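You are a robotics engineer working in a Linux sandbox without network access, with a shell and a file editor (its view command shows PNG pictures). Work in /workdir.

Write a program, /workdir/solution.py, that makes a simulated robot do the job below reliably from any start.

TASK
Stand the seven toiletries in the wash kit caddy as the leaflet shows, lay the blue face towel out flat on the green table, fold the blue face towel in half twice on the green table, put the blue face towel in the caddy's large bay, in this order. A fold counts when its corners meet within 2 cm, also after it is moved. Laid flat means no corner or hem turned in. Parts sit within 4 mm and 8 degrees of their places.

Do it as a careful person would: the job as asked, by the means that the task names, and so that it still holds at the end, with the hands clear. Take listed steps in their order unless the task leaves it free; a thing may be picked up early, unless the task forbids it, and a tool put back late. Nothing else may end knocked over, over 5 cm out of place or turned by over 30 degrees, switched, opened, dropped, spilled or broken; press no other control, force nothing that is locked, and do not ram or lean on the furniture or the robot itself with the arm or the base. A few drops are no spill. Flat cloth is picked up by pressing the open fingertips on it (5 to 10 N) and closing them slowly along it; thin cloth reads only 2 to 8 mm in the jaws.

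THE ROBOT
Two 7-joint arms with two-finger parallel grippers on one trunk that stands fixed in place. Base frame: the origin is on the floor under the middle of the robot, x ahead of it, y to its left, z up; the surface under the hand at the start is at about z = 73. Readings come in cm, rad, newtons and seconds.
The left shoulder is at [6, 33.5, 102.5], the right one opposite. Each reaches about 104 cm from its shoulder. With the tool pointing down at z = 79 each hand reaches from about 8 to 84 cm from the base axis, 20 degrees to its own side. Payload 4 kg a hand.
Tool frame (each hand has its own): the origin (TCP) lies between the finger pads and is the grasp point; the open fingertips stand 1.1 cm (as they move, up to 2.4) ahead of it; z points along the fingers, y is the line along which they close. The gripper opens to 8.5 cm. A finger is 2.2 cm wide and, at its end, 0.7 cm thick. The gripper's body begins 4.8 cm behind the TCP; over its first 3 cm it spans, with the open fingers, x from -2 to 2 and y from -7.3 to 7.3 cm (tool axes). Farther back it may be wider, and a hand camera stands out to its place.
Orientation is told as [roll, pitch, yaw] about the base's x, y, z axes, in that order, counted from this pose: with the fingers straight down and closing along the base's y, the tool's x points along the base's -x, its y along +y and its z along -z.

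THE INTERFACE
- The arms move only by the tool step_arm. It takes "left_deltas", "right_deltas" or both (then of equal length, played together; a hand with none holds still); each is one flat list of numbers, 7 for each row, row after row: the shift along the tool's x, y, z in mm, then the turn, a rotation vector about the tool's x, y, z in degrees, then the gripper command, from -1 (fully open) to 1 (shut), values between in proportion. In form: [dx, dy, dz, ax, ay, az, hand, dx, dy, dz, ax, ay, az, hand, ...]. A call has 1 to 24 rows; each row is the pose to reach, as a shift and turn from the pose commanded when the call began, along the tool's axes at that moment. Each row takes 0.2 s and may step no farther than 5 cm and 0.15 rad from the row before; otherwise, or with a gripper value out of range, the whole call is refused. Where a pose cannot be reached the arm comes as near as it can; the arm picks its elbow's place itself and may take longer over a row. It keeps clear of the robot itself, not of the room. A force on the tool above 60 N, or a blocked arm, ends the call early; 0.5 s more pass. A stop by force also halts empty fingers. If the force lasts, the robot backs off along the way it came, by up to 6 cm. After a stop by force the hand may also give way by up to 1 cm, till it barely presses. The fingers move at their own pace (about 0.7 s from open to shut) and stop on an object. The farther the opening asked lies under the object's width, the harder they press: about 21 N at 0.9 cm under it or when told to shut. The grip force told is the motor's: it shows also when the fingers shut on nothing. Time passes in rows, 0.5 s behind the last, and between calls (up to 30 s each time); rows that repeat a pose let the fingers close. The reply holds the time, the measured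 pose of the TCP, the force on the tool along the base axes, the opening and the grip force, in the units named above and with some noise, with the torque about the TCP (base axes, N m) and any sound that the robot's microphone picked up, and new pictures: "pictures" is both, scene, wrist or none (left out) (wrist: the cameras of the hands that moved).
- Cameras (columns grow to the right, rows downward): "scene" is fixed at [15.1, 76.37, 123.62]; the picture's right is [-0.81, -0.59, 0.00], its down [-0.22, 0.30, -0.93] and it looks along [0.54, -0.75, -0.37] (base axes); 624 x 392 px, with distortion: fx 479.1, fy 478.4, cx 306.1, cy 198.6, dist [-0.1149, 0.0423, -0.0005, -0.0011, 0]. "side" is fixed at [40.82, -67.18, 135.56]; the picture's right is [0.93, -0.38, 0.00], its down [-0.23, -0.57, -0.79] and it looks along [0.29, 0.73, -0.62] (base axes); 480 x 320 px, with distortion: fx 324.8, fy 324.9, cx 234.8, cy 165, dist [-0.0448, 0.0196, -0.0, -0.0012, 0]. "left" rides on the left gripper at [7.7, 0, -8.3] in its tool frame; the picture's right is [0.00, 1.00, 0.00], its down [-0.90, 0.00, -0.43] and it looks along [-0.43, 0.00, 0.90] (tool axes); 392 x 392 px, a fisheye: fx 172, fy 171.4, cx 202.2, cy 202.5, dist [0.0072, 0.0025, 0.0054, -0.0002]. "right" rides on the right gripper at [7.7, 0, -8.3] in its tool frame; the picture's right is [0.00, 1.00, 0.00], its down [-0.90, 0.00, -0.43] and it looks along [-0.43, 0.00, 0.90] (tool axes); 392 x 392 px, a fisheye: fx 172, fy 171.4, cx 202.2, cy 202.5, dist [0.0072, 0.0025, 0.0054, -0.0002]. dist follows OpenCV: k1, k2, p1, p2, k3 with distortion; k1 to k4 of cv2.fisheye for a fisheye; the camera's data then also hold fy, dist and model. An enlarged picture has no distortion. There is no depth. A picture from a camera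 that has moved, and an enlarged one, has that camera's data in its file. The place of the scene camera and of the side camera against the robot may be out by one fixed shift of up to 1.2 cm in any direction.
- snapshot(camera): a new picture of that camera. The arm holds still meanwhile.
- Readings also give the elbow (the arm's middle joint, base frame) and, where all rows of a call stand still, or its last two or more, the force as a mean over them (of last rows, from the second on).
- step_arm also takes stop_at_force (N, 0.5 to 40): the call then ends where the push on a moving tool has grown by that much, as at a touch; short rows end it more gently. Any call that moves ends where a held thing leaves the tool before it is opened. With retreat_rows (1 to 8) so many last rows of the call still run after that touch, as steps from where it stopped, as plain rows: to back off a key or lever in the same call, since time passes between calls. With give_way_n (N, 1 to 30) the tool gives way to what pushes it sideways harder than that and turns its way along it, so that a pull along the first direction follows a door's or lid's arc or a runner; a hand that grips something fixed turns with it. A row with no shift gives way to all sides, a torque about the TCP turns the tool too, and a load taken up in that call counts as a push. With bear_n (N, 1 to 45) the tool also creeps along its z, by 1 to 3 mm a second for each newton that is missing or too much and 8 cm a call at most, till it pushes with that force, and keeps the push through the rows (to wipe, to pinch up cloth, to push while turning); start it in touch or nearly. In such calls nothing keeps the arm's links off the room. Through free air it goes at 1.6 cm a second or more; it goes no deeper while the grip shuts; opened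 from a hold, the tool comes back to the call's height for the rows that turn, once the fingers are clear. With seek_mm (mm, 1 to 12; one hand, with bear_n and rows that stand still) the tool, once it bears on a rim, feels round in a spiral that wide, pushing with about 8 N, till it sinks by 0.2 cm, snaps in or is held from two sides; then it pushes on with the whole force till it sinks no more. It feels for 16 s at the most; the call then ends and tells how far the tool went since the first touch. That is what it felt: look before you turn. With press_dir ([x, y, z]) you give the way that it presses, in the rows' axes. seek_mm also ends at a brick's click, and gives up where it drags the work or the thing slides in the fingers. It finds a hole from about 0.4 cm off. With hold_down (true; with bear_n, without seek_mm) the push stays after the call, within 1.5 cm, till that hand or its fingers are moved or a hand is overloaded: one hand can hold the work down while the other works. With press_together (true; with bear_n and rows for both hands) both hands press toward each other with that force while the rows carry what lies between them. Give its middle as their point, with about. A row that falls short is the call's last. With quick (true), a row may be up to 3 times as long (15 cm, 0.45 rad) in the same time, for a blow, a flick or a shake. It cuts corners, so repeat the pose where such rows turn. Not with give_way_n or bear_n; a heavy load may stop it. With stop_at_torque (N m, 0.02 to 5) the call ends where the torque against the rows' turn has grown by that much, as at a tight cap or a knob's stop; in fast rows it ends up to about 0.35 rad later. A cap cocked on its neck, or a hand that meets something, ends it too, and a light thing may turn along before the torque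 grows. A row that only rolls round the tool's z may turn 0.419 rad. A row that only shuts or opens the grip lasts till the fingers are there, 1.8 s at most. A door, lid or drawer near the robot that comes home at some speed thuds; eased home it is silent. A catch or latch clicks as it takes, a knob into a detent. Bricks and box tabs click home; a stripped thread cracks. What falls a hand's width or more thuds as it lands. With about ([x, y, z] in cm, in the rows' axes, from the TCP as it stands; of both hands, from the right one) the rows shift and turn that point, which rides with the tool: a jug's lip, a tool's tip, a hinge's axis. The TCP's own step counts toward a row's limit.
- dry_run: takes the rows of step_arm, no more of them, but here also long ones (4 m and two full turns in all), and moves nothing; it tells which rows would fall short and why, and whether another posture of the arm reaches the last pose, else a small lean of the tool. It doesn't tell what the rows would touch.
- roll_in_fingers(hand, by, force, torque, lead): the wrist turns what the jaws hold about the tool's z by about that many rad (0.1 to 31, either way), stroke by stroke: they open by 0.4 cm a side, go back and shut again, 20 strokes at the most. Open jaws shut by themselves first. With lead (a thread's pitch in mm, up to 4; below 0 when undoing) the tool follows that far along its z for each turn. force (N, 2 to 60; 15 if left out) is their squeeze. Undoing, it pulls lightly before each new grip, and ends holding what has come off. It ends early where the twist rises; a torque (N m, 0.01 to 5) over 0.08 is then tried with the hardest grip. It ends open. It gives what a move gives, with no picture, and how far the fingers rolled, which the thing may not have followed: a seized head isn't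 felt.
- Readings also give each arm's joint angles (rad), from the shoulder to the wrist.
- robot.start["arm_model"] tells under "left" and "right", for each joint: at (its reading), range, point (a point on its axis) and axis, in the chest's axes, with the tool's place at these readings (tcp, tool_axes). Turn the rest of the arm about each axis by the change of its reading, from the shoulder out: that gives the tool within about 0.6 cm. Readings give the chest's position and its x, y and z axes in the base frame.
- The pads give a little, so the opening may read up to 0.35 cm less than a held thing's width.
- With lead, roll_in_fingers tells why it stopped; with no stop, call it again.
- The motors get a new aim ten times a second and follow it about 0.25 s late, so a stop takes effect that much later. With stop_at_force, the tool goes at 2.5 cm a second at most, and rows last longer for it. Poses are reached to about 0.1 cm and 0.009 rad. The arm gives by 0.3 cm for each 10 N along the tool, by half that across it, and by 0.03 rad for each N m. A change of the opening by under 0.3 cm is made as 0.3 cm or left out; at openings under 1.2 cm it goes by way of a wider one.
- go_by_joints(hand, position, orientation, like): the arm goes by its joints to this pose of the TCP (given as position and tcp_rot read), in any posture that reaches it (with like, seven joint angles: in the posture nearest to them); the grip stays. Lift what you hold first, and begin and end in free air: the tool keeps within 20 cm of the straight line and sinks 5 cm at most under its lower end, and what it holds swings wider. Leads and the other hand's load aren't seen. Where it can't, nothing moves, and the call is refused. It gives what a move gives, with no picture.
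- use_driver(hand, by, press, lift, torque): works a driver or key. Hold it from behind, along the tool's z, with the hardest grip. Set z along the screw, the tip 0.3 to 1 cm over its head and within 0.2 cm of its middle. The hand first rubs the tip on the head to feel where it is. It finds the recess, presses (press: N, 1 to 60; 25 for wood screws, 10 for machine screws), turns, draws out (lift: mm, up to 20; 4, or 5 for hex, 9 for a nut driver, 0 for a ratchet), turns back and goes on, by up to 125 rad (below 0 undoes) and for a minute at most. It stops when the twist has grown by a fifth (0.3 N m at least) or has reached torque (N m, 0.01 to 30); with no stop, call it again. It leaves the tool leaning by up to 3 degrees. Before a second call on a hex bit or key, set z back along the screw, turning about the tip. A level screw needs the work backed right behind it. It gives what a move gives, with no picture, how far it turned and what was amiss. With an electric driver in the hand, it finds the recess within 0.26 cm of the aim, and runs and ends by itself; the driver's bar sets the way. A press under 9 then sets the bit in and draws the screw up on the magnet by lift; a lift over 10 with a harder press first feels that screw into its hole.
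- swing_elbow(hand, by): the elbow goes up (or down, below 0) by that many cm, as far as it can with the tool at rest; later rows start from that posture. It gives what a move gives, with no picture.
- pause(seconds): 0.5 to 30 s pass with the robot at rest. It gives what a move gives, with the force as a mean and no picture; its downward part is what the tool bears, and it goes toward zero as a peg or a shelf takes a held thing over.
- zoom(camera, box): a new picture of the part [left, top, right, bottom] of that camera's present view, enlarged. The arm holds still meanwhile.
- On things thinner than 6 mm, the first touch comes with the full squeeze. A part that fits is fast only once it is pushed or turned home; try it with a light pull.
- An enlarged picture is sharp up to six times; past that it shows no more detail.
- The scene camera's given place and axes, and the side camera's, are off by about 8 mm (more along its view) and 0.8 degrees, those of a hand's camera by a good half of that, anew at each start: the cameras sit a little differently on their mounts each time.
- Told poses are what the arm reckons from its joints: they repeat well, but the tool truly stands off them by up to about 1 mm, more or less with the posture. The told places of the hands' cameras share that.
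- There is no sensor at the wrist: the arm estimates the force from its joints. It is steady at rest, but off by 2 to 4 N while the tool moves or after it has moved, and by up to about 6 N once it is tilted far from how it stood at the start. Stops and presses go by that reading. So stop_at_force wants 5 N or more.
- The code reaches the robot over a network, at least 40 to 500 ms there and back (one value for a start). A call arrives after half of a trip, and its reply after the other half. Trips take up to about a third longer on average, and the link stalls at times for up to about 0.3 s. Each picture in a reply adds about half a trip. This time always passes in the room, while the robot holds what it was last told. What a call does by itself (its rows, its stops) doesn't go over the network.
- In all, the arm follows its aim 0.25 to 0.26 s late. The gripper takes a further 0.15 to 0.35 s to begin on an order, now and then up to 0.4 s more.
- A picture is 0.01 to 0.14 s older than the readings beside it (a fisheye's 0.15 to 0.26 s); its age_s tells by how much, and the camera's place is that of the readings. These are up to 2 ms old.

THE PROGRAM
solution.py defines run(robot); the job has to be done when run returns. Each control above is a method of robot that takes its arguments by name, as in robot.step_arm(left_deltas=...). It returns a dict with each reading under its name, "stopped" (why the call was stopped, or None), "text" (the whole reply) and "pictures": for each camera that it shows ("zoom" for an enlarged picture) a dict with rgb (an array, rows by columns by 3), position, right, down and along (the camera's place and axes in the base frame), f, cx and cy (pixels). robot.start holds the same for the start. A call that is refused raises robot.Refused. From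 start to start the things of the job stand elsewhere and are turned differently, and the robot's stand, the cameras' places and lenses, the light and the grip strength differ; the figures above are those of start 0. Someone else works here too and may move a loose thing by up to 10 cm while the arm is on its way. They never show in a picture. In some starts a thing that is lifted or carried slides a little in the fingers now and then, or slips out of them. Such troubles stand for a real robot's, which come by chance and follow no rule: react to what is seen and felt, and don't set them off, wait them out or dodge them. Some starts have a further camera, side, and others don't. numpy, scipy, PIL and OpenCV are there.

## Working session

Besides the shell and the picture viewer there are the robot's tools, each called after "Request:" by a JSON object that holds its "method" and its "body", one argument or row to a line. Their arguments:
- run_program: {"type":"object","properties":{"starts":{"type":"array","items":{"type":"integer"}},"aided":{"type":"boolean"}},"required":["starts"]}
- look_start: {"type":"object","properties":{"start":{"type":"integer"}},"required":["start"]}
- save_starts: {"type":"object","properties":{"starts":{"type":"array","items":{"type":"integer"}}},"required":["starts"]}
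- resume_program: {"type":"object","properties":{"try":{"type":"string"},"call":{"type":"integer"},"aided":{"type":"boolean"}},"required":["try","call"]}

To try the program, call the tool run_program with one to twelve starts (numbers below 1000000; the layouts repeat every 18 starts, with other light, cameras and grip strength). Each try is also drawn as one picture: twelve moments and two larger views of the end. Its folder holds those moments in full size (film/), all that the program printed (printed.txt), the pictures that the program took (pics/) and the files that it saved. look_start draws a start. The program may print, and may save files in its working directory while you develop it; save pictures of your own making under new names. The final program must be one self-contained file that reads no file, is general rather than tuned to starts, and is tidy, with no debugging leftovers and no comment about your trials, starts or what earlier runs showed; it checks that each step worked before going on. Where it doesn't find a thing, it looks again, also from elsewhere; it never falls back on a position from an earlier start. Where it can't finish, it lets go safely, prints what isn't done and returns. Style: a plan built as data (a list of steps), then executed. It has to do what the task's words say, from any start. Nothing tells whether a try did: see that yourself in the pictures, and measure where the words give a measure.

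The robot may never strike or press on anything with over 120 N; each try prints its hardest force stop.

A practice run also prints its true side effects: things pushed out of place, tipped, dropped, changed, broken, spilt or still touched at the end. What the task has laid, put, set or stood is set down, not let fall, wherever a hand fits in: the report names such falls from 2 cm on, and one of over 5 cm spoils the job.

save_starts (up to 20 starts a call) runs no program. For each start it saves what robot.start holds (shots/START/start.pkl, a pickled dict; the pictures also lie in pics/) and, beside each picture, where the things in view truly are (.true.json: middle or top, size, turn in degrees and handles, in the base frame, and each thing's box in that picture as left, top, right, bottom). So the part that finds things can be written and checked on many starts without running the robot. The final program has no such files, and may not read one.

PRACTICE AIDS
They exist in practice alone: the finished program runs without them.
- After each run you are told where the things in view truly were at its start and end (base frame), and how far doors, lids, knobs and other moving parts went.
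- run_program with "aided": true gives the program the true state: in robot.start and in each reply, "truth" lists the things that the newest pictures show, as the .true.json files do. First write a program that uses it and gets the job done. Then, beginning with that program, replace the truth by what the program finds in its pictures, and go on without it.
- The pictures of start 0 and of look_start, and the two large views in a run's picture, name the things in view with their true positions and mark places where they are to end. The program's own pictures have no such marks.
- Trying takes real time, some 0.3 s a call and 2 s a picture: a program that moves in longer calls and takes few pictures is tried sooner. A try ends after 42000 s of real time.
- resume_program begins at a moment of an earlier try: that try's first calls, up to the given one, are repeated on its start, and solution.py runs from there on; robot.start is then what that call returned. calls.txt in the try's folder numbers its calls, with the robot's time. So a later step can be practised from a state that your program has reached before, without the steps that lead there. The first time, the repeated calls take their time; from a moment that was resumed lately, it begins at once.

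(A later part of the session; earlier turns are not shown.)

```bash
cd /workdir && cat dev/p5_*.py dev/p6_*.py
```

```text
# ---------------------------------------------------------------- seeing the towel

TOWEL = 28.5
LAYER = 0.5


def largest(mask):
    """The largest patch of a mask, with its holes filled."""
    labels, count = ndimage.label(mask)
    if count == 0:
        return mask
    return ndimage.binary_fill_holes(labels == np.argmax(np.bincount(labels[mask])))


def blue_in(job, hand, view, chart, z):
    """Where on a chart a view shows the towel's blue, with its stripes bridged; and where it shows anything."""
    blue, seen = chart.paint(view, z, job.palettes[hand].match(view, "towel"))
    blue = (chart.blurred(blue, 0.1) > 0.5) & seen & ~view.hides(job.others(), chart.at(z))
    return largest(chart.grown(chart.grown(blue, 0.8), -0.8)), seen


def cloth_in(job, hand, view, chart, z):
    """The same with its white hem: all that lies next to the blue and is not green."""
    blue, seen = blue_in(job, hand, view, chart, z)
    around = chart.grown(blue, 5.0) & ~chart.grown(blue, 1.5) & seen
    if not around.any():
        return blue, seen
    colours = chart.blurred(chart.paint(view, z)[0], 0.07)
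    colours = colours * TABLE_GREEN / np.median(colours[around], 0)
    hem = (colours @ [0.35, -1.0, 0.65] > -0.028 * colours.sum(2)) & chart.grown(blue, 1.1)
    return largest(chart.grown(chart.grown(hem | blue, -0.15), 0.15)), seen


class Shape:
    """The towel's outline from above. Its corners: near left, near right, far right, far left."""

    def __init__(self, chart, mask):
        self.chart, self.mask, self.confirmed = chart, mask, False
        self.area = mask.sum() * chart.cell ** 2
        if self.area < 60:
            raise Trouble("the towel was not found")
        self.middle = chart.xy[mask].mean(0)
        cells = max(cv2.findContours(np.uint8(mask), cv2.RETR_EXTERNAL, cv2.CHAIN_APPROX_NONE)[0], key=len)[:, 0]
        points = ndimage.gaussian_filter1d(chart.xy[cells[:, 1], cells[:, 0]], 1.0, axis=0, mode="wrap")
        way = np.r_[0, np.cumsum(np.linalg.norm(np.diff(points, axis=0), axis=1))]
        self.points = np.column_stack([np.interp(np.arange(0, way[-1], 0.1), way, values) for values in points.T])
        angle = wrapped(np.radians(cv2.minAreaRect(np.float32(self.points))[2]), np.pi / 2)
        outward = heading(angle + np.pi * np.array([0.75, -0.75, -0.25, 0.25])).T
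        self.corners = self.points[(self.points @ outward.T).argmax(0)] + 0.15 * outward
        self.sides = np.linalg.norm(self.corners - np.roll(self.corners, -1, 0), axis=1)
        self.left = unit(self.corners[3] - self.corners[2])
        self.far = -left_of(self.left)

    def is_rectangle(self, depth, width, within):
        """Whether it is a full rectangle of about this size."""
        diagonals = np.linalg.norm(self.corners[:2] - self.corners[2:], axis=1)
        misses = np.r_[self.sides - [width, depth, width, depth], (diagonals - np.hypot(depth, width)) / 1.3]
        log('rectangle',misses,round(self.area/(depth*width),3))  #DBG
        return np.abs(misses).max() < within and abs(self.area - depth * width) < 0.7 * within * (depth + width)

    def outermost(self, index, points=None):
        """One corner, as far out as any layer reaches toward the two sides that meet there."""
        points = self.points if points is None else points
        ways = np.array([self.far, self.left]) * [[1 if index > 1 else -1], [1 if index in (0, 3) else -1]]
        near = points[np.linalg.norm(points - self.corners[index], axis=1) < 3.2]
        return (near @ ways.T).max(0) @ ways if len(near) else self.corners[index]

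    def tips(self):
        """The outline's pointed places, each with how much it looks like a corner of the cloth."""
        def bend(steps):
            back, on = (np.roll(self.points, k, 0) - self.points for k in (steps, -steps))
            return np.pi - np.abs(wrapped(np.arctan2(*on.T) - np.arctan2(*back.T)))

        convex = self.chart.value(self.chart.blurred(self.mask, 0.5), self.points) < 0.45
        pointed = np.minimum((bend(6) + bend(11)) / 2, 1.45) * convex + 0.05 * bend(8)
        found = (pointed == ndimage.maximum_filter1d(pointed, 21, mode="wrap")) & (pointed > 0.4)
        return list(zip(np.flatnonzero(found), pointed[found]))

    def hem_ends(self, far_hem_bonus):
        """The two tips that seem most to be the ends of one hem: for each hand, a tip and the way into it."""
        cloth, pairs = self.chart.xy[self.mask][::25], []
        for (first, first_merit), (second, second_merit) in itertools.combinations(self.tips(), 2):
            ends = sorted((first, second), key=lambda index: -self.points[index, 1])
            left, right = self.points[ends]
            length, slant = np.linalg.norm(left - right), abs(angle_of(left - right) - np.pi / 2)
            way_round = 0.1 * abs(wrapped(second - first, len(self.points)))
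            nearer = ((cloth - right) @ left_of(left - right) > 0).mean()
            if 13 < length < TOWEL + 2 and slant < 1.1:
                pairs.append((1.5 * (first_merit + second_merit) + 0.15 * length - 3.5 * max(slant - 0.4, 0)
                              - 0.1 * max(way_round - TOWEL - 2, 0) - 3 * max(min(nearer, 1 - nearer), 0.25)
                              + far_hem_bonus * nearer, ends))
        log('pairs',[(round(m,2),self.points[e].ravel()) for m,e in sorted(pairs)[::-1][:3]])  #DBG
        if not pairs:
            raise Trouble("no two corners of the towel were found")
        return {hand: (self.points[index], unit(np.take(self.points, [index - 12, index + 12], 0, mode="wrap").mean(0)
                                                - self.points[index]))
                for hand, index in zip(HANDS, max(pairs)[1])}


def watch_from(job, hand, middle):
    """A view of the towel from a hand's own side."""
    return job.view_from([middle[0] + 2, middle[1] + 17 * SIDE[hand], TABLE + 31], np.pi * SIDE[hand],
                         block([*middle, TABLE + 1], [18, 18, 1]), hand)


def see_towel(job, middle):
    """Measures the towel's outline as what both hands' cameras agree on."""
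    before = job.towel
    for _ in range(2):
        chart = Chart(middle - 24, middle + 24, 0.08)
        views = {hand: watch_from(job, hand, middle) for hand in HANDS}
        masks, seen = zip(*(cloth_in(job, hand, view, chart, TABLE + 0.3) for hand, view in views.items()))
        job.towel = Shape(chart, largest(np.any(masks, 0) & np.all(np.array(masks) | ~np.array(seen), 0)))
        towel_log(job)  #DBG
        if np.abs(job.towel.points - middle).max() < 20.0:
            break
        middle = job.towel.middle
    job.towel.confirmed = before is not None and np.abs(job.towel.corners - before.corners).max() < 0.4


def corner_below(job, hand, index):
    """Measures a corner of the outline anew, from the hand that holds cloth near it."""
    corner = job.towel.outermost(index)
    chart = Chart(corner - 6, corner + 6, 0.06)
    view = job.body.look(hand, block([*corner, TABLE], [6, 6, 0]))
    cloth, seen = cloth_in(job, hand, view, chart, TABLE + 0.4)
    found = job.towel.outermost(index, chart.xy[cloth & seen])
    corner_log(index, found, corner)  #DBG
    return found if np.linalg.norm(found - corner) < 2.7 else corner


def free_square(chart, free):
    """The middle of the place where the spread towel has most room round it."""
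    cost = chart.xy @ [0.1, 0.3] + 1.5 * np.maximum(chart.xy[..., 0] - 58, 0) ** 2
    for margin, weight in ((0.5, 1.0), (2.5, 0.5), (4.0, 0.15), (6.0, 0.04)):
        side = TOWEL + 2 * margin
        cost += weight * side ** 2 * ndimage.uniform_filter(1.0 - free, round(side / chart.cell) | 1, mode="nearest")
    return next(chart.peaks(-cost, 1, 1.0))[0]


def find_towel(job):
    """Finds the towel, and a free part of the green table for the work."""
    job.park("left")
    x, y = job.caddy.place[:2]
    for place in ((x - 8, y + 30), (x - 4, y + 42), (x - 14, y + 14)):
        chart = Chart((22, y + 4), (98, y + 68), 0.25)
        view = job.view_from([min(place[0], 54), place[1], TABLE + 42], -1.57, block([*place, TABLE], [42, 36, 0]))
        cloth, _ = cloth_in(job, "right", view, chart, TABLE)
        if cloth.sum() * chart.cell ** 2 > 100:
            green, seen = chart.paint(view, TABLE, job.palettes["right"].match(view, "table"))
            free = (chart.blurred(green, 0.5) > 0.3) & seen | chart.grown(cloth, 1.5)
            job.work_place = free_square(chart, free)
            log('work place',job.work_place)  #DBG
            return see_towel(job, chart.xy[cloth].mean(0))
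    raise Trouble("the towel was not found")


# ---------------------------------------------------------------- handling the towel

def towel_pose(job, hand, xy, z, yaw, lean=(0.0, 0.0)):
    """The pose that puts the shut fingertips at a place, within reach."""
    arm = job.body.arms[hand]
    leaned = arm.in_reach(tips_at(make_pose(xy, z, yaw, lean)))
    return tips_at(make_pose(xy, z, yaw, leaned[3:5]))


class Pinch:
    """A grip on the towel's edge: one finger comes down on the table, the other on the cloth."""

    def __init__(self, job, hand, xy, inward, yaw, opening, thickness, lean):
        self.hand, self.xy, self.inward, self.opening, self.lean = hand, xy, inward, opening, lean
        tips = make_pose(xy, TABLE, yaw, lean_toward(inward, lean))
        tips[3:5] = job.body.arms[hand].in_reach(tips_at(raised(tips, 1.5), opening), level=True)[3:5]
        tilt = np.abs(axes_of(tips)[2])
        height = 1.1 * tilt[0] + max((opening / 2 + 0.7) * tilt[1], thickness - opening / 2 * tilt[1])
        self.pose = tips_at(raised(tips, height), opening)

    def still_there(self, job):
        """Whether the towel lies under the hovering hand as it was measured."""
        chart = Chart(self.xy - 5, self.xy + 5, 0.1)
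        view = job.body.look(self.hand, block([*self.xy, TABLE], [5, 5, 0]))
        blue, seen = blue_in(job, self.hand, view, chart, TABLE + 0.4)
        expected = job.towel.chart.value(job.towel.mask, chart.xy) > 0.5
        log('hover',self.hand,(blue == expected)[seen].mean(),seen.mean())  #DBG
        return (blue == expected)[seen].mean() > 0.7

    def rolling_shut(self, pose, thickness):
        """Rows that keep one fingertip still on the cloth while the other slides up to it on the table."""
        def half_way(opening, lean):
            return opening / 2 * np.append(self.inward * np.cos(lean), np.sin(lean))

        inner, rows = tips_of(pose, self.opening)[:3] + half_way(self.opening, self.lean), []
        for opening in np.arange(self.opening - 0.35, thickness + 1.19, -0.35):
            lean = np.arcsin(thickness / (opening + 0.7))
            tips = inner - half_way(opening, lean)
            leaned = make_pose(tips, tips[2], pose[5], self.pose[3:5] + lean_toward(self.inward, lean - self.lean))
            rows.append(np.append(tips_at(leaned, opening), opening))
        return rows + 2 * rows[-1:]


def press_on(job, pinches):
    """Presses the open fingertips down."""
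    body, arms = job.body, job.body.arms
    for each in pinches:
        job.go(each.hand, raised(each.pose, 9.0), each.pose[5], each.opening)
        each.pose[5] = arms[each.hand].unwound(each.pose)[5]
    if not job.towel.confirmed and not all(each.still_there(job) for each in pinches):
        raise Trouble("the towel has moved")
    body.move({each.hand: raised(each.pose, 3.0) for each in pinches}, step=2.0)
    body.follow({each.hand: raised(each.pose, 0.2) for each in pinches}, step=0.5, stop_at_force=12)
    if max(arms[each.hand].pose[2] - each.pose[2] for each in pinches) > 2.5:
        raise Trouble("something is in the way of the fingers")
    body.follow({each.hand: arms[each.hand].pose for each in pinches}, rows=3, bear_n=7)


def take_up(job, hands):
    """Eases the shut fingers off the table; tells where their tips are."""
    arms = job.body.arms
    job.body.follow({hand: raised(arms[hand].pose, 0.9) for hand in hands}, rows=2)
    log('GRIPS',[arms[hand].opening for hand in hands])  #DBG
    holds_cloth(job, hands)
    return {hand: tips_of(arms[hand].pose)[:2] for hand in hands}


def pinch(job, pinches, shift):
    """Closes the pressed fingertips slowly along the cloth, while the hands move in by `shift`."""
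    press_on(job, pinches)
    job.body.follow({each.hand: shifted(job.body.arms[each.hand].pose, shift * each.inward) for each in pinches},
                    0.0, rows=8, bear_n=7)
    return take_up(job, [each.hand for each in pinches])


def holds_cloth(job, hands):
    if min(job.body.arms[hand].opening for hand in hands) < 0.1:
        raise Trouble("the towel is not in the fingers")


def lead(job, legs, step=2.2):
    """Moves hands that hold the towel."""
    job.body.move(legs, step=step, within=1.5)
    holds_cloth(job, legs)


def let_go(job, outward, opening, sweep=0.0):
    """Opens each hand by its outer finger, strokes the pinched end flat with the inner one, and rises."""
    body, arms = job.body, job.body.arms
    body.follow({hand: shifted(arms[hand].pose, way * (opening - arms[hand].opening) / 2)
                 for hand, way in outward.items()}, opening, rows=3)
    if sweep:
        body.follow({hand: shifted(arms[hand].pose, way * sweep) for hand, way in outward.items()}, step=0.6)
    body.move({hand: arms[hand].in_reach(raised(arms[hand].pose, 7.0)) for hand in outward}, step=1.5, within=2.0)


def arc(job, hand, start, end, yaw):
    """Poses that take the fingertips over in an arch, from one place to just short of another."""
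    shares = np.linspace(0, 1, 17)[1:-1]
    points = start + np.outer(shares, end - start) + np.outer(11.0 * np.sin(np.pi * shares) ** 0.9, UP)
    return [towel_pose(job, hand, point, point[2], yaw) for point in points]


def lay_out(job):
    """Lifts the towel by the ends of one hem and draws it out over the table, that hem first."""
    towel = job.towel
    ends, pinches = towel.hem_ends(0.7 if towel.area < 0.8 * TOWEL ** 2 else -0.5 * job.last_way), []
    true_ends({h: e[0] for h, e in ends.items()})  #DBG
    along = unit(ends["left"][0] - ends["right"][0])
    way = job.last_way = np.sign((towel.middle - ends["right"][0]) @ left_of(along))
    spread = way < 0
    for hand, (tip, into) in ends.items():
        turn, straight = -SIDE[hand] * way, angle_of(-SIDE[hand] * along)
        hem = heading(straight + np.clip(wrapped(angle_of(into) - turn * np.pi / 4 - straight), -0.45, 0.45))
        side, yaw = turn * left_of(hem), angle_of(-SIDE[hand] * hem) - np.pi / 2 + np.pi * SIDE[hand]
        deeper = 0.3 * (job.tries[lay_out] % 3)
        pinches.append(Pinch(job, hand, tip + 1.8 * hem + 1.2 * side, side, yaw + np.pi / 2 * SIDE[hand], 4.2, LAYER, 0.05)
                       if spread else Pinch(job, hand, tip + (1.6 + deeper) * (hem + side), hem, yaw, 5.0, LAYER, 0.1))
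    held = pinch(job, pinches, 1.7 if spread else 1.0)
    x, y = job.work_place

    def both(ahead, z, span):
        return {hand: towel_pose(job, hand, (x + way * ahead, y + SIDE[hand] * span / 2), TABLE + z,
                                 np.pi * SIDE[hand] * (1.5 if spread else 1.0),
                                 lean_toward(heading(0.0), 0.0 if spread else 0.15 * way)) for hand in HANDS}

    lead(job, {hand: raised(job.body.arms[hand].pose, 8.0) for hand in HANDS})
    lead(job, both(-13, 31, max(np.linalg.norm(held["left"] - held["right"]), 19.0)), step=1.6)
    taut = job.body.follow(both(-14.6, 31, TOWEL - (3.5 if spread else 5.5)), step=0.5, stop_at_force=14)
    job.body.rest(1.0)
    span = job.left.pose[1] - job.right.pose[1] - (0.6 if taut else 0.0)
    log('span',span,taut)  #DBG
    last = 10.0 if spread else 11.4
    legs = [both(ahead, z, span) for ahead, z in ((-14.6, 28), (-7.6, 21), (6.4, 7), (last - 1.5, 2), (last, 0.8))]
    lead(job, {hand: [poses[hand] for poses in legs] for hand in HANDS})
    let_go(job, {hand: way * heading(0.0) if spread else heading(SIDE[hand] * np.pi / 2) for hand in HANDS},
           2.2, 2.0 if spread else 3.0)
    see_towel(job, job.work_place)


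def is_flat(job):
    """Whether the towel shows its full square; drawn out only once, it has to do so beyond doubt."""
    return job.towel.is_rectangle(28.6, 28.9, 1.25 if job.tries[lay_out] else 0.75)


def is_halved(job):
    return job.towel.is_rectangle(14.7, 29.3, 1.5)


def is_quartered(job):
    return job.towel.is_rectangle(14.4, 14.8, 1.8)


def fold_away(job):
    """Both hands lay the near corners on the far ones, a little to the right, where the second fold evens it out."""
    towel = job.towel
    along = unit(towel.corners[0] - towel.corners[1])
    inward = -left_of(along)
    yaws = {hand: angle_of(inward) + 1.5 * np.pi * SIDE[hand] for hand in HANDS}
    held = pinch(job, [Pinch(job, hand, corner + 1.2 * inward - 1.8 * SIDE[hand] * along, inward,
                             yaws[hand], 4.2, LAYER, 0.05) for hand, corner in zip(HANDS, towel.corners)], 1.7)
    span = np.linalg.norm(held["left"] - held["right"])

    def ends(far_left, far_right):
        left = unit(far_left - far_right)
        middle = (far_left + far_right) / 2 + 2.8 * left_of(left) - 0.6 * left
        return {hand: np.append(middle + SIDE[hand] * span / 2 * left, TABLE + 1.3) for hand in HANDS}

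    lead(job, {hand: arc(job, hand, np.append(held[hand], TABLE + 0.4), end - np.append(towel.far, 0), yaws[hand])
               for hand, end in ends(towel.corners[3], towel.corners[2]).items()}, step=4.5)
    lead(job, {hand: towel_pose(job, hand, end, end[2], yaws[hand])
               for hand, end in ends(corner_below(job, "left", 3), corner_below(job, "right", 2)).items()}, step=0.8)
    towel_log(job,'hang')  #DBG
    let_go(job, dict.fromkeys(HANDS, towel.far), 2.5, 2.0)
    see_towel(job, towel.middle + 5 * towel.far)


def fold_across(job):
    """The left hand lays the left end of the folded towel on its right end."""
    towel = job.towel
    yaw, back = angle_of(towel.far) + np.pi, 6.5
    down_left, down_right = (unit(towel.corners[near] - towel.corners[far]) for near, far in ((0, 3), (1, 2)))
    job.rise("right", TABLE + 20)
    job.go("right", shifted(job.right.pose, [-6.0, -20.0]))
    held = pinch(job, [Pinch(job, "left", towel.outermost(3) + back * down_left - 1.7 * towel.left, -towel.left,
                             yaw, 4.6, 2.2 * LAYER, 0.17)], 1.6)["left"]
    offset = (back - 0.3) * down_right + 4.15 * towel.left
    lead(job, {"left": arc(job, "left", np.append(held, TABLE + 0.5),
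                           np.append(towel.outermost(2) + offset + towel.left, TABLE + 2.5), yaw)}, step=4.5)
    lead(job, {"left": towel_pose(job, "left", corner_below(job, "left", 2) + offset, TABLE + 2.5, yaw)}, step=0.8)
    towel_log(job,'hang')  #DBG
    let_go(job, {"left": -towel.left}, 2.8, 3.5)
    see_towel(job, towel.middle - 7 * towel.left)


def put_in_bay(job):
    """The right hand takes all layers by their open edge and lays the towel in the large bay, its fold first."""
    towel, caddy, arm = job.towel, job.caddy, job.right
    if any(caddy.in_bay(hull).any() for hull in job.others()):
        raise Trouble("the large bay is not free")
    job.park("left")
    refind_caddy(job)
    towel.confirmed = False
    back, opening = 5.0, 6.0
    edge = towel.outermost(2) + back * unit(towel.corners[1] - towel.corners[2])
    grip = Pinch(job, "right", edge + (opening / 2 - 0.5) * towel.left, towel.left, angle_of(towel.far) - np.pi,
                 opening, 3.8 * LAYER, 1.5 / (opening + 0.7))
    press_on(job, [grip])
    job.body.play({"right": grip.rolling_shut(arm.pose, 3 * LAYER)}, bear_n=7)
    job.body.follow({"right": shifted(arm.pose, 0.3 * towel.left)}, 0.0, rows=4)
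    held = take_up(job, ["right"])["right"]
    if arm.opening < 1.1:
        raise Trouble("not all layers of the towel are in the fingers")
    lead(job, {"right": [towel_pose(job, "right", held + aside * towel.left, TABLE + z, arm.pose[5],
                                    lean_toward(towel.left, lean))
                         for aside, z, lean in ((1, 5, 0.4), (3, 9, 0.3), (3, 15.5, 0.2))]}, step=1.8)
    towel_log(job,'hang')  #DBG
    ahead, left = BAY_MIDDLE[0] + 7.4 - back, left_of(heading(caddy.place[2]))
    end = (held - edge) @ towel.left - 7.0
    lead(job, {"right": [towel_pose(job, "right", caddy.at((ahead, aside)), FLOOR + z, caddy.place[2] - np.pi,
                                    lean_toward(left, lean))
                         for aside, z, lean in ((6.0, 15.1, 0.2), (6.0, 11, 0.2), (2.9, 8, 0.3),
                                                (end + 1.2, 4.8, 0.4), (end, 2.0, 0.4))]}, step=1.5)
    towel_log(job,'hang')  #DBG
    job.body.move({"right": towel_pose(job, "right", caddy.at((ahead, end - 1.2)), FLOOR + 2.9, arm.pose[5])}, 4.0,
                  step=0.5, rows=5)
    towel_log(job,'hang')  #DBG
    let_go(job, {"right": -left}, 4.0, 2.5)


def lies_in_bay(job):
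    """Whether the towel lies folded between the bay's walls."""
    middle = job.caddy.at(BAY_MIDDLE)
    chart = Chart(middle[:2] - 14, middle[:2] + 14, 0.08)
    view = job.view_from(middle + 27 * UP, -np.pi, block(middle, [12, 12, 0]))
    towel_log(job,'bay')  #DBG
    shape = Shape(chart, blue_in(job, "right", view, chart, FLOOR + 3 * LAYER)[0])
    return shape.is_rectangle(14.0, 14.8, 2.0) and job.caddy.in_bay(shape.points, 0.3).all()


# ---------------------------------------------------------------- the plan

def always(job):
    return True


Step = namedtuple("Step", "name action worked can_begin tries vital", defaults=(always, always, 3, True))


def make_plan(job):
    """The steps in their order. After one that is not vital has failed, the rest is still worth doing."""
    return [Step("find the caddy", find_caddy),
            Step("match the hands' cameras", match_cameras, vital=False),
            *(Step(f"stand the {thing.name} in the caddy", partial(stand_in_caddy, thing), partial(is_stowed, thing),
                   tries=7, vital=False) for thing in job.toiletries),
            Step("find the towel", find_towel),
            Step("lay the towel out flat", lay_out, is_flat, tries=8),
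            Step("fold the towel in half", fold_away, is_halved, is_flat, 4),
            Step("fold the towel in half again", fold_across, is_quartered, is_halved, 4),
            Step("put the towel in the large bay", put_in_bay, lies_in_bay, is_quartered, 4)]


def let_go_safely(job):
    """Sets down whatever the hands hold, and lifts them clear."""
    body, arms = job.body, job.body.arms
    with suppress(Trouble):
        if job.hold is not None:
            job.hold.put_aside()
    pinching = [hand for hand in HANDS if arms[hand].asked < 1.0]
    with suppress(Trouble):
        if pinching:
            body.follow({hand: raised(arms[hand].pose, min(0.0, RIM + 4.5 - arms[hand].pose[2])) for hand in pinching},
                        step=2.0)
            let_go(job, dict.fromkeys(pinching, np.zeros(2)), 4.0)
    for hand in HANDS:
        with suppress(Trouble):
            job.rise(hand, TABLE + 20)


def attempt(job, step):
    """Tries a step once and checks it; tells whether it worked."""
    try:
        step.action(job)
        if step.worked(job):
            return True
        print(f"{step.name}: the check failed")
    except Trouble as trouble:
        print(f"{step.name}: {trouble}")
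        let_go_safely(job)
        with suppress(Trouble):
            if job.towel is not None:
                find_towel(job)
    job.tries[step.action] += 1
    return False


def execute(job, plan):
    """Works through the plan, going back where a step's starting state is lost; returns the steps not done."""
    index, skipped = 0, []
    while index < len(plan):
        step = plan[index]
        if job.tries[step.action] >= step.tries:
            if step.vital:
                break
            skipped.append(step)
            index += 1
        elif not step.can_begin(job):
            index -= 1
        elif attempt(job, step):
            index += 1
    return skipped + plan[index:]


def run(robot):
    job = Job(robot)
    not_done = execute(job, make_plan(job))
    let_go_safely(job)
    for step in not_done:
        print("not done:", step.name)
    if not not_done:
        print("all steps are done")
```

```bash
cd /workdir && cat dev/p2_*.py dev/p3_*.py
```

```text
# ---------------------------------------------------------------- fitting outlines to pictures

def ring(middle, radius, count=32):
    """Points on a level circle, and the directions along it (counterclockwise)."""
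    outward = heading(np.linspace(0, 2 * np.pi, count, endpoint=False)).T
    flat = np.zeros((count, 1))
    return np.stack([middle + np.hstack([radius * outward, flat]), np.hstack([left_of(outward.T).T, flat])], 1)


def stroke(start, end, count=8, spare=0.25):
    """Points on a straight edge, and the direction along it."""
    start, end = np.asarray(start, float), np.asarray(end, float)
    along = unit(end - start)
    points = np.linspace(start + spare * along, end - spare * along, count)
    return np.stack([points, np.tile(along, (count, 1))], 1)


def rectangle(middle, size, count=8, spare=0.25):
    corners = middle + np.array([[1, -1, 0], [1, 1, 0], [-1, 1, 0], [-1, -1, 0]]) * [size[0] / 2, size[1] / 2, 0]
    return np.vstack([stroke(corners[k - 1], corners[k], count, spare) for k in range(4)])


def reverse(outline):
    return outline * [[1.0], [-1.0]]


def placed(outline, origin, axes):
    return outline @ axes.T + [origin, np.zeros(3)]


class Trace:
    """Where a picture shows an outline: the first clear step of colour, coming from its left side."""

    def __init__(self, view, outline, reach):
        points = outline[:, 0]
        pixels = view.project(points)
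        along = view.project(points + 0.01 * outline[:, 1]) - pixels
        self.across = -left_of(-along.T).T / np.linalg.norm(along, axis=1, keepdims=True)
        self.scale = np.abs((points - view.place) @ view.axes[:, 2]) / view.focal[0]
        span = int(np.clip(reach / np.median(self.scale), 2, 60)) + 3
        steps = np.arange(-span, span + 1)
        lines = pixels[:, None] + steps[:, None] * self.across[:, None]
        beside = left_of(self.across.T).T[:, None]
        colours = np.mean([view.sample(lines + k * beside) for k in (-2, -1, 0, 1, 2)], 0)
        change = np.linalg.norm(colours[:, 2:] - colours[:, :-2], axis=2)
        before = np.cumsum(np.maximum(change - 8, 0), 1)
        merit = np.minimum(change, 40 + 0.1 * change)[:, 2:-1] - 0.5 * before[:, :-3]
        rows, best = np.arange(len(points)), merit.argmax(1) + 2
        for _ in range(2):
            best = np.clip(best + (change[rows, best + 1] > change[rows, best]), 1, change.shape[1] - 2)
        low, peak, high = (change[rows, best + k] for k in (-1, 0, 1))
        offset = steps[best + 1] + np.clip(0.5 * (high - low) / np.maximum(2 * peak - low - high, 1e-6), -1, 1)
        self.pixels = pixels + offset[:, None] * self.across
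        self.inside = view.shows(lines[:, 0]) & view.shows(lines[:, -1])
        self.found = self.inside & (peak > 12)

    def misses(self, view, outline):
        """How far each point of the outline lies from the traced edge."""
        return ((view.project(outline[:, 0]) - self.pixels) * self.across).sum(1) * self.scale * self.found


def fit_outlines(scene, guess, reaches, spread=None):
    """Tunes the numbers for which scene(numbers) gives pairs of a view and an outline.

    Returns the numbers and the share of the outlines that then lies on an edge.
    """
    numbers = guess = np.array(guess, float)
    weight = 0.0 if spread is None else 0.02 / np.asarray(spread)
    for reach in reaches:
        traces = [Trace(view, outline, reach) for view, outline in scene(numbers)]

        def misses(values):
            return np.concatenate([trace.misses(*pair) for trace, pair in zip(traces, scene(values))])

        numbers = least_squares(lambda values: np.r_[misses(values), (values - guess) * weight], numbers,
                                loss="cauchy", f_scale=max(0.02, reach / 5), max_nfev=25).x
    found = np.concatenate([trace.found for trace in traces])
    inside = np.concatenate([trace.inside for trace in traces])
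    near = np.abs(misses(numbers)) < np.maximum(0.06, np.concatenate([trace.scale for trace in traces]))
    return numbers, float((found & near).sum() / max(inside.sum(), 0.5 * len(inside)))


def sharpness(view, outline, placings):
    """Rates many placings of an outline's points by the steps of colour across it."""
    along = view.project(outline[:, 0] + 0.01 * outline[:, 1]) - view.project(outline[:, 0])
    x, y = left_of(along.T) / np.linalg.norm(along, axis=1)
    down, right = np.gradient(cv2.GaussianBlur(np.sqrt(np.float32(view.rgb)), (0, 0), 1.5), axis=(0, 1))
    tensor = np.dstack([(right * right).sum(2), (right * down).sum(2), (down * down).sum(2)])
    steps = (view.sample(view.project(placings), tensor) * np.column_stack([x * x, 2 * x * y, y * y])).sum(-1)
    return (1 - 0.35 / (np.sqrt(np.abs(steps)) + 0.35)).mean(-1)


def lattice(steps, counts):
    """All combinations of up to so many steps either way."""
    rows = (step * np.arange(-count, count + 1) for step, count in zip(steps, counts))
    return np.stack(np.meshgrid(*rows), -1).reshape(-1, len(steps))


# ---------------------------------------------------------------- the things of the job

TABLE = 73.0
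FLOOR = TABLE + 0.4
RIM = TABLE + 2.4
CAP = 1.4
CADDY_SIZE = (28.2, 19.8)
BAY_MIDDLE, BAY_SIZE = (4.8, 0.0), (17.4, 18.6)
TABLE_GREEN = np.array([0.76, 1.0, 0.89])
COLOURS = {  # hue, how far it may differ, least saturation
    "green": (140, 22, 0.45), "pink": (322, 22, 0.18), "blue": (217, 11, 0.55), "orange": (32, 16, 0.45),
    "purple": (260, 24, 0.25), "red": (2, 16, 0.42), "towel": (200, 14, 0.38), "table": (152, 26, 0.17)}


class Toiletry:
    """A bottle or a box. Its own axes: x along its width, z up from the middle of its foot."""

    def __init__(self, name, colour, size, socket):
        self.name, self.colour, self.size, self.socket = name, colour, np.array(size), socket
        self.height = size[2]
        self.round = name.endswith("bottle")
        self.top_colour = "white" if self.round else colour
        self.foot, self.axes = None, np.eye(3)
        self.likely, self.patches, self.stowed = [], [], False

    def has_fallen(self):
        return self.axes[2, 2] < 0.98

    def middle(self):
        return self.foot + self.axes[:, 2] * self.height / 2

    def level_side(self):
        """Which of its own x and y lies level, when it has fallen over."""
        return int(np.abs(self.axes[2, :2]).argmin())

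    def lying_width(self):
        return self.size[0 if self.round else self.level_side()]

    def section(self, z, scale=1.0, play=0.0):
        if self.round:
            return ring([0.0, 0.0, z], scale * self.size[0] / 2 + play)
        return rectangle([0.0, 0.0, z], scale * self.size[:2] + 2 * play)

    def top(self):
        return self.section(self.height, 0.745) if self.round else self.section(self.height, play=-0.02)

    def outline(self, eye):
        """Its clear edges, seen from a point above and beside it, in its own axes."""
        def facing(section):
            return ((eye - section[:, 0]) * np.cross(section[:, 1], UP)).sum(1) > 0

        base, front = self.section(0.03), facing(self.section(0.0))
        edges = [self.top(), base[front], base[front]]
        if self.round:
            edges.append(self.section(self.height - CAP, 0.75)[front])
        for index in np.flatnonzero(front != np.roll(front, 1)):
            low = (base[index - 1, 0] + base[index, 0]) / 2
            if not self.round:
                low[:2] = np.sign(low[:2]) * self.size[:2] / 2
            edges.append(stroke(low, low + UP * (self.height - 3.0), 12))
        return np.vstack(edges)

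    def face(self, eye):
        """Points all over the side that is turned toward a point, in its own axes."""
        across, z = (grid.ravel() for grid in np.meshgrid(np.linspace(-1, 1, 17), np.arange(0.25, self.height - 0.3, 0.1)))
        if self.round:
            radius = self.size[0] / 2 * np.interp(self.height - z, [CAP, CAP + 0.5, CAP + 1.3], [0.74, 0.88, 1.0])
            return np.vstack([radius * heading(angle_of(eye) + 0.85 * across), z]).T
        front = np.eye(2)[np.abs(eye[:2]).argmax()] * np.sign(eye[:2])
        return np.column_stack([(front + 0.8 * np.outer(across, left_of(front))) * self.size[:2] / 2, z])

    def hull(self):
        """Points all round it, where it now is."""
        rounds = [self.section(z)[:, 0] for z in np.linspace(0.0, self.height, 7)]
        if not self.round:
            rounds.append(block([0, 0, self.height / 2], self.size / 2))
        return np.vstack(rounds) @ self.axes.T + self.foot

    def skin(self):
        """Points on the edges of its coloured part, in its own axes."""
        if self.round:
            rings = ((0.0, 0.88), (0.4, 0.96), (self.height - CAP - 1.3, 0.96), (self.height - CAP - 0.1, 0.54))
            return np.vstack([self.section(z, scale)[::2, 0] for z, scale in rings])
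        grid = lattice((0.25, 0.5, 0.25), (2, 1, 2))
        return (grid[(np.abs(grid) == 0.5).sum(1) > 1] + 0.5 * UP) * self.size

    def stand(self, xy, yaw=0.0, z=TABLE):
        self.foot, self.axes = np.array([xy[0], xy[1], z]), turned([0.0, 0.0, yaw])

    def set_middle(self, middle, axes):
        self.foot, self.axes = middle - axes[:, 2] * self.height / 2, axes


def lying_axes(yaw, side):
    """The axes of a thing that lies flat with its top toward yaw, and with its x (side 0) or its y level."""
    along = np.append(heading(yaw), 0.0)
    return np.column_stack([UP, np.cross(along, UP), along] if side else [np.cross(UP, along), UP, along])


def leaflet():
    """The toiletries in the leaflet's order, each with its socket in the caddy's axes."""
    return [Toiletry("shampoo bottle", "green", (2.8, 2.8, 8.8), (-6.9, 6.6)),
            Toiletry("cologne bottle", "pink", (2.8, 2.8, 8.8), (-6.9, 2.1)),
            Toiletry("mouthwash bottle", "blue", (3.3, 3.3, 7.8), (-6.9, -2.4)),
            Toiletry("lotion bottle", "orange", (2.4, 2.4, 8.0), (-6.9, -6.8)),
            Toiletry("soap box", "purple", (5.0, 2.2, 7.2), (-12.1, 5.6)),
            Toiletry("talc box", "white", (3.8, 2.2, 7.6), (-12.1, -6.0)),
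            Toiletry("toothpaste box", "red", (3.0, 2.4, 10.5), (-12.1, -0.6))]


class Caddy:
    """Its own axes: x from the sockets toward the large bay, the origin in its middle."""

    def __init__(self, toiletries):
        self.toiletries = toiletries
        self.place, self.known = np.zeros(3), False

    def set_at(self, place):
        """Notes a new place for it and for what stands in it."""
        self.place, self.known = place, True
        for thing in self.toiletries:
            if thing.stowed:
                thing.stand(self.at(thing.socket), place[2] + np.pi / 2, FLOOR)

    def at(self, spot, z=RIM):
        return np.append(self.place[:2] + turned([0, 0, self.place[2]])[:2, :2] @ spot, z)

    def own(self, points):
        return (np.asarray(points)[..., :2] - self.place[:2]) @ turned([0, 0, self.place[2]])[:2, :2]

    def covers(self, points, margin=0.0):
        return (np.abs(self.own(points)) < np.array(CADDY_SIZE) / 2 + margin).all(-1)

    def in_bay(self, points, margin=0.0):
        return (np.abs(self.own(points) - BAY_MIDDLE) < np.array(BAY_SIZE) / 2 + margin).all(-1)

    def levels(self, xy):
        """The heights at which a thing might rest there."""
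        return [FLOOR] if self.in_bay(xy) else [RIM, FLOOR] if self.covers(xy) else [TABLE]

    def hull(self):
        """Points all over its deck and the tops of its walls."""
        spots = lattice(np.array(CADDY_SIZE) / 96, (48, 48))
        spots = spots[(np.abs(spots - BAY_MIDDLE) > np.array(BAY_SIZE) / 2 - 0.1).any(1)]
        return spots[::3] @ turned([0, 0, self.place[2]]).T[:2] + self.at((0.0, 0.0))

    def sockets(self, toiletries):
        return [reverse(placed(thing.section(0.0, play=0.09), [*thing.socket, 0.0], turned([0, 0, np.pi / 2])))
                for thing in toiletries]

    def edges(self):
        """The rims of the empty sockets and of the deck round them."""
        near, far, half = -CADDY_SIZE[0] / 2, BAY_MIDDLE[0] - BAY_SIZE[0] / 2, CADDY_SIZE[1] / 2
        deck = rectangle([(near + far) / 2, 0.0, 0.0], (far - near, 2 * half), 16, 1.0)
        return np.vstack([deck, *self.sockets(thing for thing in self.toiletries if not thing.stowed)])

    def laid(self, outline, place=None):
        x, y, yaw = self.place if place is None else place
        return placed(outline, [x, y, RIM], turned([0.0, 0.0, yaw]))

    def stencil(self, yaw, cell):
        """How the caddy looks from above: light, with darker sockets, on a dark ground."""
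        half = int(19 / cell)
        image = np.zeros((2 * half + 1,) * 2, np.float32)
        shapes = [(rectangle([0, 0, 0], CADDY_SIZE, spare=0.0), 1.0),
                  *((socket, 0.0) for socket in self.sockets(self.toiletries))]
        for outline, value in shapes:
            cells = self.laid(outline, (0.0, 0.0, yaw))[:, 0, 1::-1] / cell + half
            cv2.fillPoly(image, [np.int32(np.round(cells * 16))], value, shift=4)
        return image


class Chart:
    """A level grid of places, rows along x and columns along y."""

    def __init__(self, low, high, cell):
        self.low, self.cell = np.array(low, float), cell
        self.xy = np.dstack(np.meshgrid(*(np.arange(a, b, cell) for a, b in zip(low, high)), indexing="ij"))

    def at(self, z):
        return np.dstack([self.xy, np.full(self.xy.shape[:2], z)])

    def paint(self, view, z, image=None):
        """What a view shows on this grid at a height, and where it shows anything."""
        points = self.at(z)
        pixels, local = view.project(points), (points - view.place) @ view.axes
        above_fingers = local[..., 1] < 0.16 * local[..., 2]
        return view.sample(pixels, image), view.shows(pixels) & above_fingers

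    def blurred(self, image, radius):
        return cv2.GaussianBlur(np.float32(image), (0, 0), radius / self.cell)

    def grown(self, mask, by):
        """The mask, grown or (below 0) shrunk by so much."""
        if by < 0:
            return ~self.grown(~mask, -by)
        return cv2.distanceTransform(np.uint8(~mask), cv2.DIST_L2, 5) * self.cell <= by

    def value(self, image, xy):
        """The image's values at places."""
        return ndimage.map_coordinates(np.float32(image), np.moveaxis((xy - self.low) / self.cell, -1, 0), order=1)

    def peaks(self, scores, count, apart):
        scores = scores.copy()
        for _ in range(count):
            index = np.unravel_index(scores.argmax(), scores.shape)
            yield self.xy[index], float(scores[index])
            scores[np.linalg.norm(self.xy - self.xy[index], axis=2) < apart] = -np.inf


class Palette:
    """Tells colours apart, with the camera's cast taken out by the green of the table."""

    def __init__(self, table_colour=TABLE_GREEN):
        self.gain = np.float32(TABLE_GREEN * table_colour[1] / table_colour)

    def match(self, view, colour):
        """An image that tells, from 0 to 1, where the view has that colour."""
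        rgb = cv2.GaussianBlur(np.float32(view.rgb), (0, 0), 0.6)
        burnt_out, glaring = np.clip((rgb.min(2, keepdims=True) - 215) / 30, 0, 1), rgb.max(2) > 240
        rgb = rgb * (self.gain + burnt_out * (1 - self.gain)) / 255
        hue, saturation, value = np.moveaxis(cv2.cvtColor(rgb, cv2.COLOR_RGB2HSV), -1, 0)
        if colour == "white":
            bright = np.clip(1.1 * np.median(value), 0.3, 0.45)
            return np.clip((0.2 - saturation) / 0.06, 0, 1) * np.clip((value - bright) / 0.12, 0, 1)
        middle, width, least = COLOURS[colour]
        return (np.clip(3 - 3 * np.abs(wrapped(hue - middle, 360)) / (1.2 * width + 18 * glaring), 0, 1)
                * np.clip((saturation - least) / 0.1 + 0.5, 0, 1) * (value > 0.12))


def spot_caddy(caddy, view):
    """The caddy's rough place in a wide picture, and how well it matches."""
    chart = Chart((10, -75), (105, 45), 0.3)
    colours, seen = chart.paint(view, RIM)
    light = colours.min(2)
    light = np.where(seen, light, np.median(light[seen])).astype(np.float32)
    light = chart.blurred(light, 0.2) - 0.8 * chart.blurred(light, 2.5)
    best = (-1.0, None)
    for yaw in np.arange(-np.pi, np.pi, 0.04):
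        stencil = caddy.stencil(yaw, chart.cell)
        stencil = chart.blurred(stencil, 0.2) - 0.8 * chart.blurred(stencil, 2.5)
        _, score, _, (column, row) = cv2.minMaxLoc(cv2.matchTemplate(light, stencil, cv2.TM_CCOEFF_NORMED))
        if score > best[0]:
            best = (score, np.append(chart.xy[row + len(stencil) // 2, column + len(stencil) // 2], yaw))
    return best[1], best[0]


def standing_scores(thing, views, chart, palette):
    """For each place, how much the views look as if the thing stood there."""
    tops, bodies, shadows, counts = [], [], [], []
    radius = 0.37 * thing.size[0] if thing.round else 0.5 * thing.size[1]
    for view in views:
        colour = palette.match(view, thing.colour)
        top, seen = chart.paint(view, TABLE + thing.height, palette.match(view, thing.top_colour))
        tops.append(seen * (chart.blurred(top, 0.6 * radius) - 0.7 * chart.blurred(top, 1.2 * thing.size[0])))
        column = [chart.paint(view, TABLE + z, colour)[0] for z in np.linspace(1, thing.height - 1.5, 4)]
        bodies.append(seen * chart.blurred(np.mean(column, 0), 0.5 * thing.size[1]))
        shadows.append(np.where(seen, top, 1.0))
        counts.append(seen)
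    count = np.maximum(np.sum(counts, 0), 1.5)
    common = chart.blurred(np.min(shadows, 0) * np.any(counts, 0), 1.2)
    around = np.max([np.roll(common, np.round(5.5 * heading(angle) / chart.cell).astype(int), (0, 1))
                     for angle in np.arange(0, 2 * np.pi, 0.5)], 0)
    return np.maximum(np.sum(tops, 0) / count, 0) * np.sqrt(np.sum(bodies, 0) / count) * (1 - 0.85 * around)


def colour_scores(thing, views, chart, palette):
    """For each place, how much the views agree that the thing's colour lies there."""
    colours, seen = zip(*(chart.paint(view, TABLE + 1.8, palette.match(view, thing.colour)) for view in views))
    return chart.blurred(np.sum(np.multiply(colours, seen), 0) / np.maximum(np.sum(seen, 0), 1.5), 1.0)


def edges_in(chart, view, z, width):
    """From 0 to 1, where on a chart a view shows steps of colour."""
    colours = chart.blurred(chart.paint(view, z)[0], chart.cell)
    slope = np.linalg.norm(np.gradient(colours, axis=(0, 1)), axis=(0, 3))
    return chart.blurred(np.minimum(slope, 8.0) / 8.0, width)


def best_placing(chart, border, yaws, rate):
    """Tries all places and yaws of a figure. rate(mean) scores them by mean(image, the figure's points).

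    Returns the best x, y and yaw, and all that `rate` gives there; its first item is the score.
    """
    half, best = int(border / chart.cell), None
    rows, columns = np.array(chart.xy.shape[:2]) - 2 * half
    for yaw in yaws:
        def mean(image, points):
            cells = np.round(points[:, :2] @ turned([0, 0, yaw])[:2, :2].T / chart.cell).astype(int) + half
            return np.mean([image[a:a + rows, b:b + columns] for a, b in cells], 0)

        rated = np.array(rate(mean))
        row, column = np.unravel_index(rated[0].argmax(), (rows, columns))
        if best is None or rated[0, row, column] > best[1][0]:
            best = np.append(chart.xy[row + half, column + half], yaw), rated[:, row, column]
    return best


def fit_lying(thing, view, palette, xy, z, search):
    """Fits a pale box, lying flat near a place, to the edges in a view. Returns its middle and axes, or None."""
    chart, fits = Chart(xy - search - 6.5, xy + search + 6.5, 0.12), []
    for side in (0, 1):
        top = z + thing.size[1 - side]
        edges, colour = edges_in(chart, view, top, 0.14), chart.paint(view, top, palette.match(view, thing.colour))[0]
        border = rectangle(np.zeros(3), (thing.height, thing.size[side]), 7, 0.4)[:, 0]

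        def rate(mean):
            sides = [mean(edges, points) for points in np.split(border, 4)]
            merits = np.mean(sides, 0), mean(colour, border * [0.8, 0.6, 0.0]), np.min(sides, 0)
            return sum(merits), *merits

        found, rated = best_placing(chart, 6.5, np.arange(0, np.pi, 0.05), rate)
        log('fit_lying',thing.name,side,found,rated)  #DBG
        if (rated[1:] > [0.4, 0.5, 0.33]).all():
            fits.append((rated[0], np.append(found[:2], (z + top) / 2), lying_axes(found[2], side)))
    return max(fits, key=lambda fit: fit[0])[1:] if fits else None


def patch_in(view, palette, colour, xy):
    """The pixels of the largest patch of a colour round a place, and their size there."""
    scale = (np.append(xy, RIM) - view.place) @ view.axes[:, 2] / view.focal[0]
    near = view.covered_by([block([*xy, RIM + 2.5], [6.5, 6.5, 5.0])])
    mask = ndimage.binary_opening(palette.match(view, colour) * near > 0.45)
    mask &= largest(ndimage.binary_dilation(mask, iterations=int(0.5 / scale) + 1))
    return np.argwhere(mask)[:, ::-1], scale


def fit_fallen(thing, views, palette, xy):
    """Fits a coloured thing, in any pose near a place, to how far its colour reaches all ways in several views.

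    Returns its middle and axes, or None.
    """
    ways, skin, reaches = heading(np.arange(20) * np.pi / 10), thing.skin(), []
    for view in views:
        pixels, scale = patch_in(view, palette, thing.colour, xy)
        if len(pixels) * scale ** 2 > 2.0:
            reaches.append((view, (pixels @ ways).max(0) + 0.5, scale))
    if len(reaches) < 2:
        return None
    centre, chance, count = skin.mean(0), np.random.default_rng(0), 900
    middles = np.append(xy, RIM + 1.0) + chance.normal(size=(count, 3))
    turns = Rotation.from_quat(chance.normal(size=(count, 4))).as_matrix()
    for spread in np.geomspace(0.8, 0.02, 36):
        middles = middles + chance.normal(size=(count, 3)) * spread
        turns = turned(chance.normal(size=(count, 3)) * spread * 0.4) @ turns
        points = (skin - centre) @ np.swapaxes(turns, 1, 2) + middles[:, None]
        misses = np.hstack([((view.project(points) @ ways).max(1) - reach) * scale for view, reach, scale in reaches])
        costs = np.log1p(np.abs(misses) / 0.2).mean(1) + 0.3 * np.maximum(TABLE - points[..., 2].min(1), 0)
        fittest = np.argsort(costs)[:count // 5].repeat(5)
        middles, turns = middles[fittest], turns[fittest]
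        turns[1::5] *= [1, -1, -1]
    log('fit_fallen',thing.name,middles[0],turns[0][:,2],round(costs.min(),3))  #DBG
    axes = turns[0]
    if thing.round:
        level = unit(np.cross(UP, axes[:, 2]))
        axes = np.column_stack([level, np.cross(axes[:, 2], level), axes[:, 2]])
    return (middles[0] + axes[:, 2] * (thing.height / 2 - centre[2]), axes) if costs.min() < 1.0 else None


def band_at_foot(thing, view):
    """How much darker a view shows a box's face at its foot, where its dark band belongs, than farther up."""
    toward_eye = np.sign((view.place - thing.foot) @ thing.axes[:, 1])

    def light(low, high):
        points = [(x * thing.size[0], toward_eye * thing.size[1] / 2, z)
                  for x in np.linspace(-0.42, 0.42, 9) for z in np.linspace(low, high, 5)]
        return np.log(np.median(view.sample(view.project(np.array(points) @ thing.axes.T + thing.foot)).max(1)) + 10)

    facing = abs(unit(view.place - thing.middle()) @ thing.axes[:, 1])
    return (light(2.1, 2.9) - light(0.25, 0.9)) * facing


def fit_standing(thing, view, palette, xy, z=TABLE, search=2.5):
    """Fits the thing's top near a place. Returns x, y and yaw, or None if it does not stand there."""
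    chart = Chart(np.array(xy) - search - 4, np.array(xy) + search + 4, 0.06)
    edges, rim = edges_in(chart, view, z + thing.height, 0.08), thing.top()[:, 0]
    lid = chart.paint(view, z + thing.height, palette.match(view, thing.top_colour))[0]
    rough, _ = best_placing(chart, 4.0, [0.0] if thing.round else np.arange(0, np.pi, 0.06),
                            lambda mean: [mean(edges, rim) + mean(lid - edges, 0.8 * rim) - 0.3 * mean(lid, 1.25 * rim)])
    found, share = fit_outlines(
        lambda p: [(view, placed(thing.top(), [p[0], p[1], z], turned([0, 0, p[2]])))],
        rough, (0.2, 0.12), spread=(1, 1, 0.01 if thing.round else 1))
    log('fit_standing',thing.name,found,round(share,2))  #DBG
    fits = share > (0.45 if thing.round else 0.6)
    return found if fits and shows_colours(thing, view, palette, [*found[:2], z], found[2]) else None


def shows_colours(thing, view, palette, foot, yaw):
    """Whether the view has the thing's colours where it would stand."""
    def share(points, colour):
        return view.sample(view.project(points @ turned([0, 0, yaw]).T + foot), palette.match(view, colour)).mean()

    body = np.vstack([thing.section(thing.height - depth, 0.93)[:, 0] for depth in (2.7, 4.0)])
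    log('colours',round(share(thing.top()[:, 0] * [0.7, 0.7, 1], thing.top_colour),2),round(share(body, thing.colour),2))  #DBG
    return (share(thing.top()[:, 0] * [0.7, 0.7, 1], thing.top_colour) > 0.65
            and (not thing.round or share(body, thing.colour) > 0.06))


def still_stands(thing, view, palette):
    """Whether a close view shows the thing's top where it was measured."""
    top = placed(thing.top(), thing.foot, thing.axes)
    _, share = fit_outlines(lambda p: [(view, placed(top, [*p, 0.0], np.eye(3)))], (0, 0), (0.3, 0.12), spread=(1, 1))
    inside = (top[:, 0] + top[:, 0].mean(0)) / 2
    log('still',round(share,2),view.sample(view.project(inside), palette.match(view, "table")).mean())  #DBG
    return share > 0.45 and view.sample(view.project(inside), palette.match(view, "table")).mean() < 0.6


def fit_gripped(thing, view):
    """The foot of a thing that stands between the closed fingers, as the hand's camera sees it."""
    outline = placed(thing.outline((view.place - thing.foot) @ thing.axes), thing.foot, thing.axes)
    shifts = lattice((0.02, 0.02, 0.0), (15, 15, 0))
    scores = sharpness(view, outline, outline[:, 0] + shifts[:, None])
    return thing.foot + shifts[np.argmax(scores - 0.25 * np.linalg.norm(shifts, axis=1))]


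def print_of(view, points):
    """The fine pattern, such as lettering, that a view shows at the points; scaled to unit length."""
    scale = np.linalg.norm(points.reshape(-1, 3)[0] - view.place) / view.focal[0]
    image = np.sqrt(np.float32(view.rgb)).mean(2)
    image = cv2.GaussianBlur(image, (0, 0), 0.04 / scale) - cv2.GaussianBlur(image, (0, 0), 0.13 / scale)
    values = np.tanh(view.sample(view.project(points), image) / 0.5)
    return values / np.linalg.norm(values, axis=-1, keepdims=True)
```

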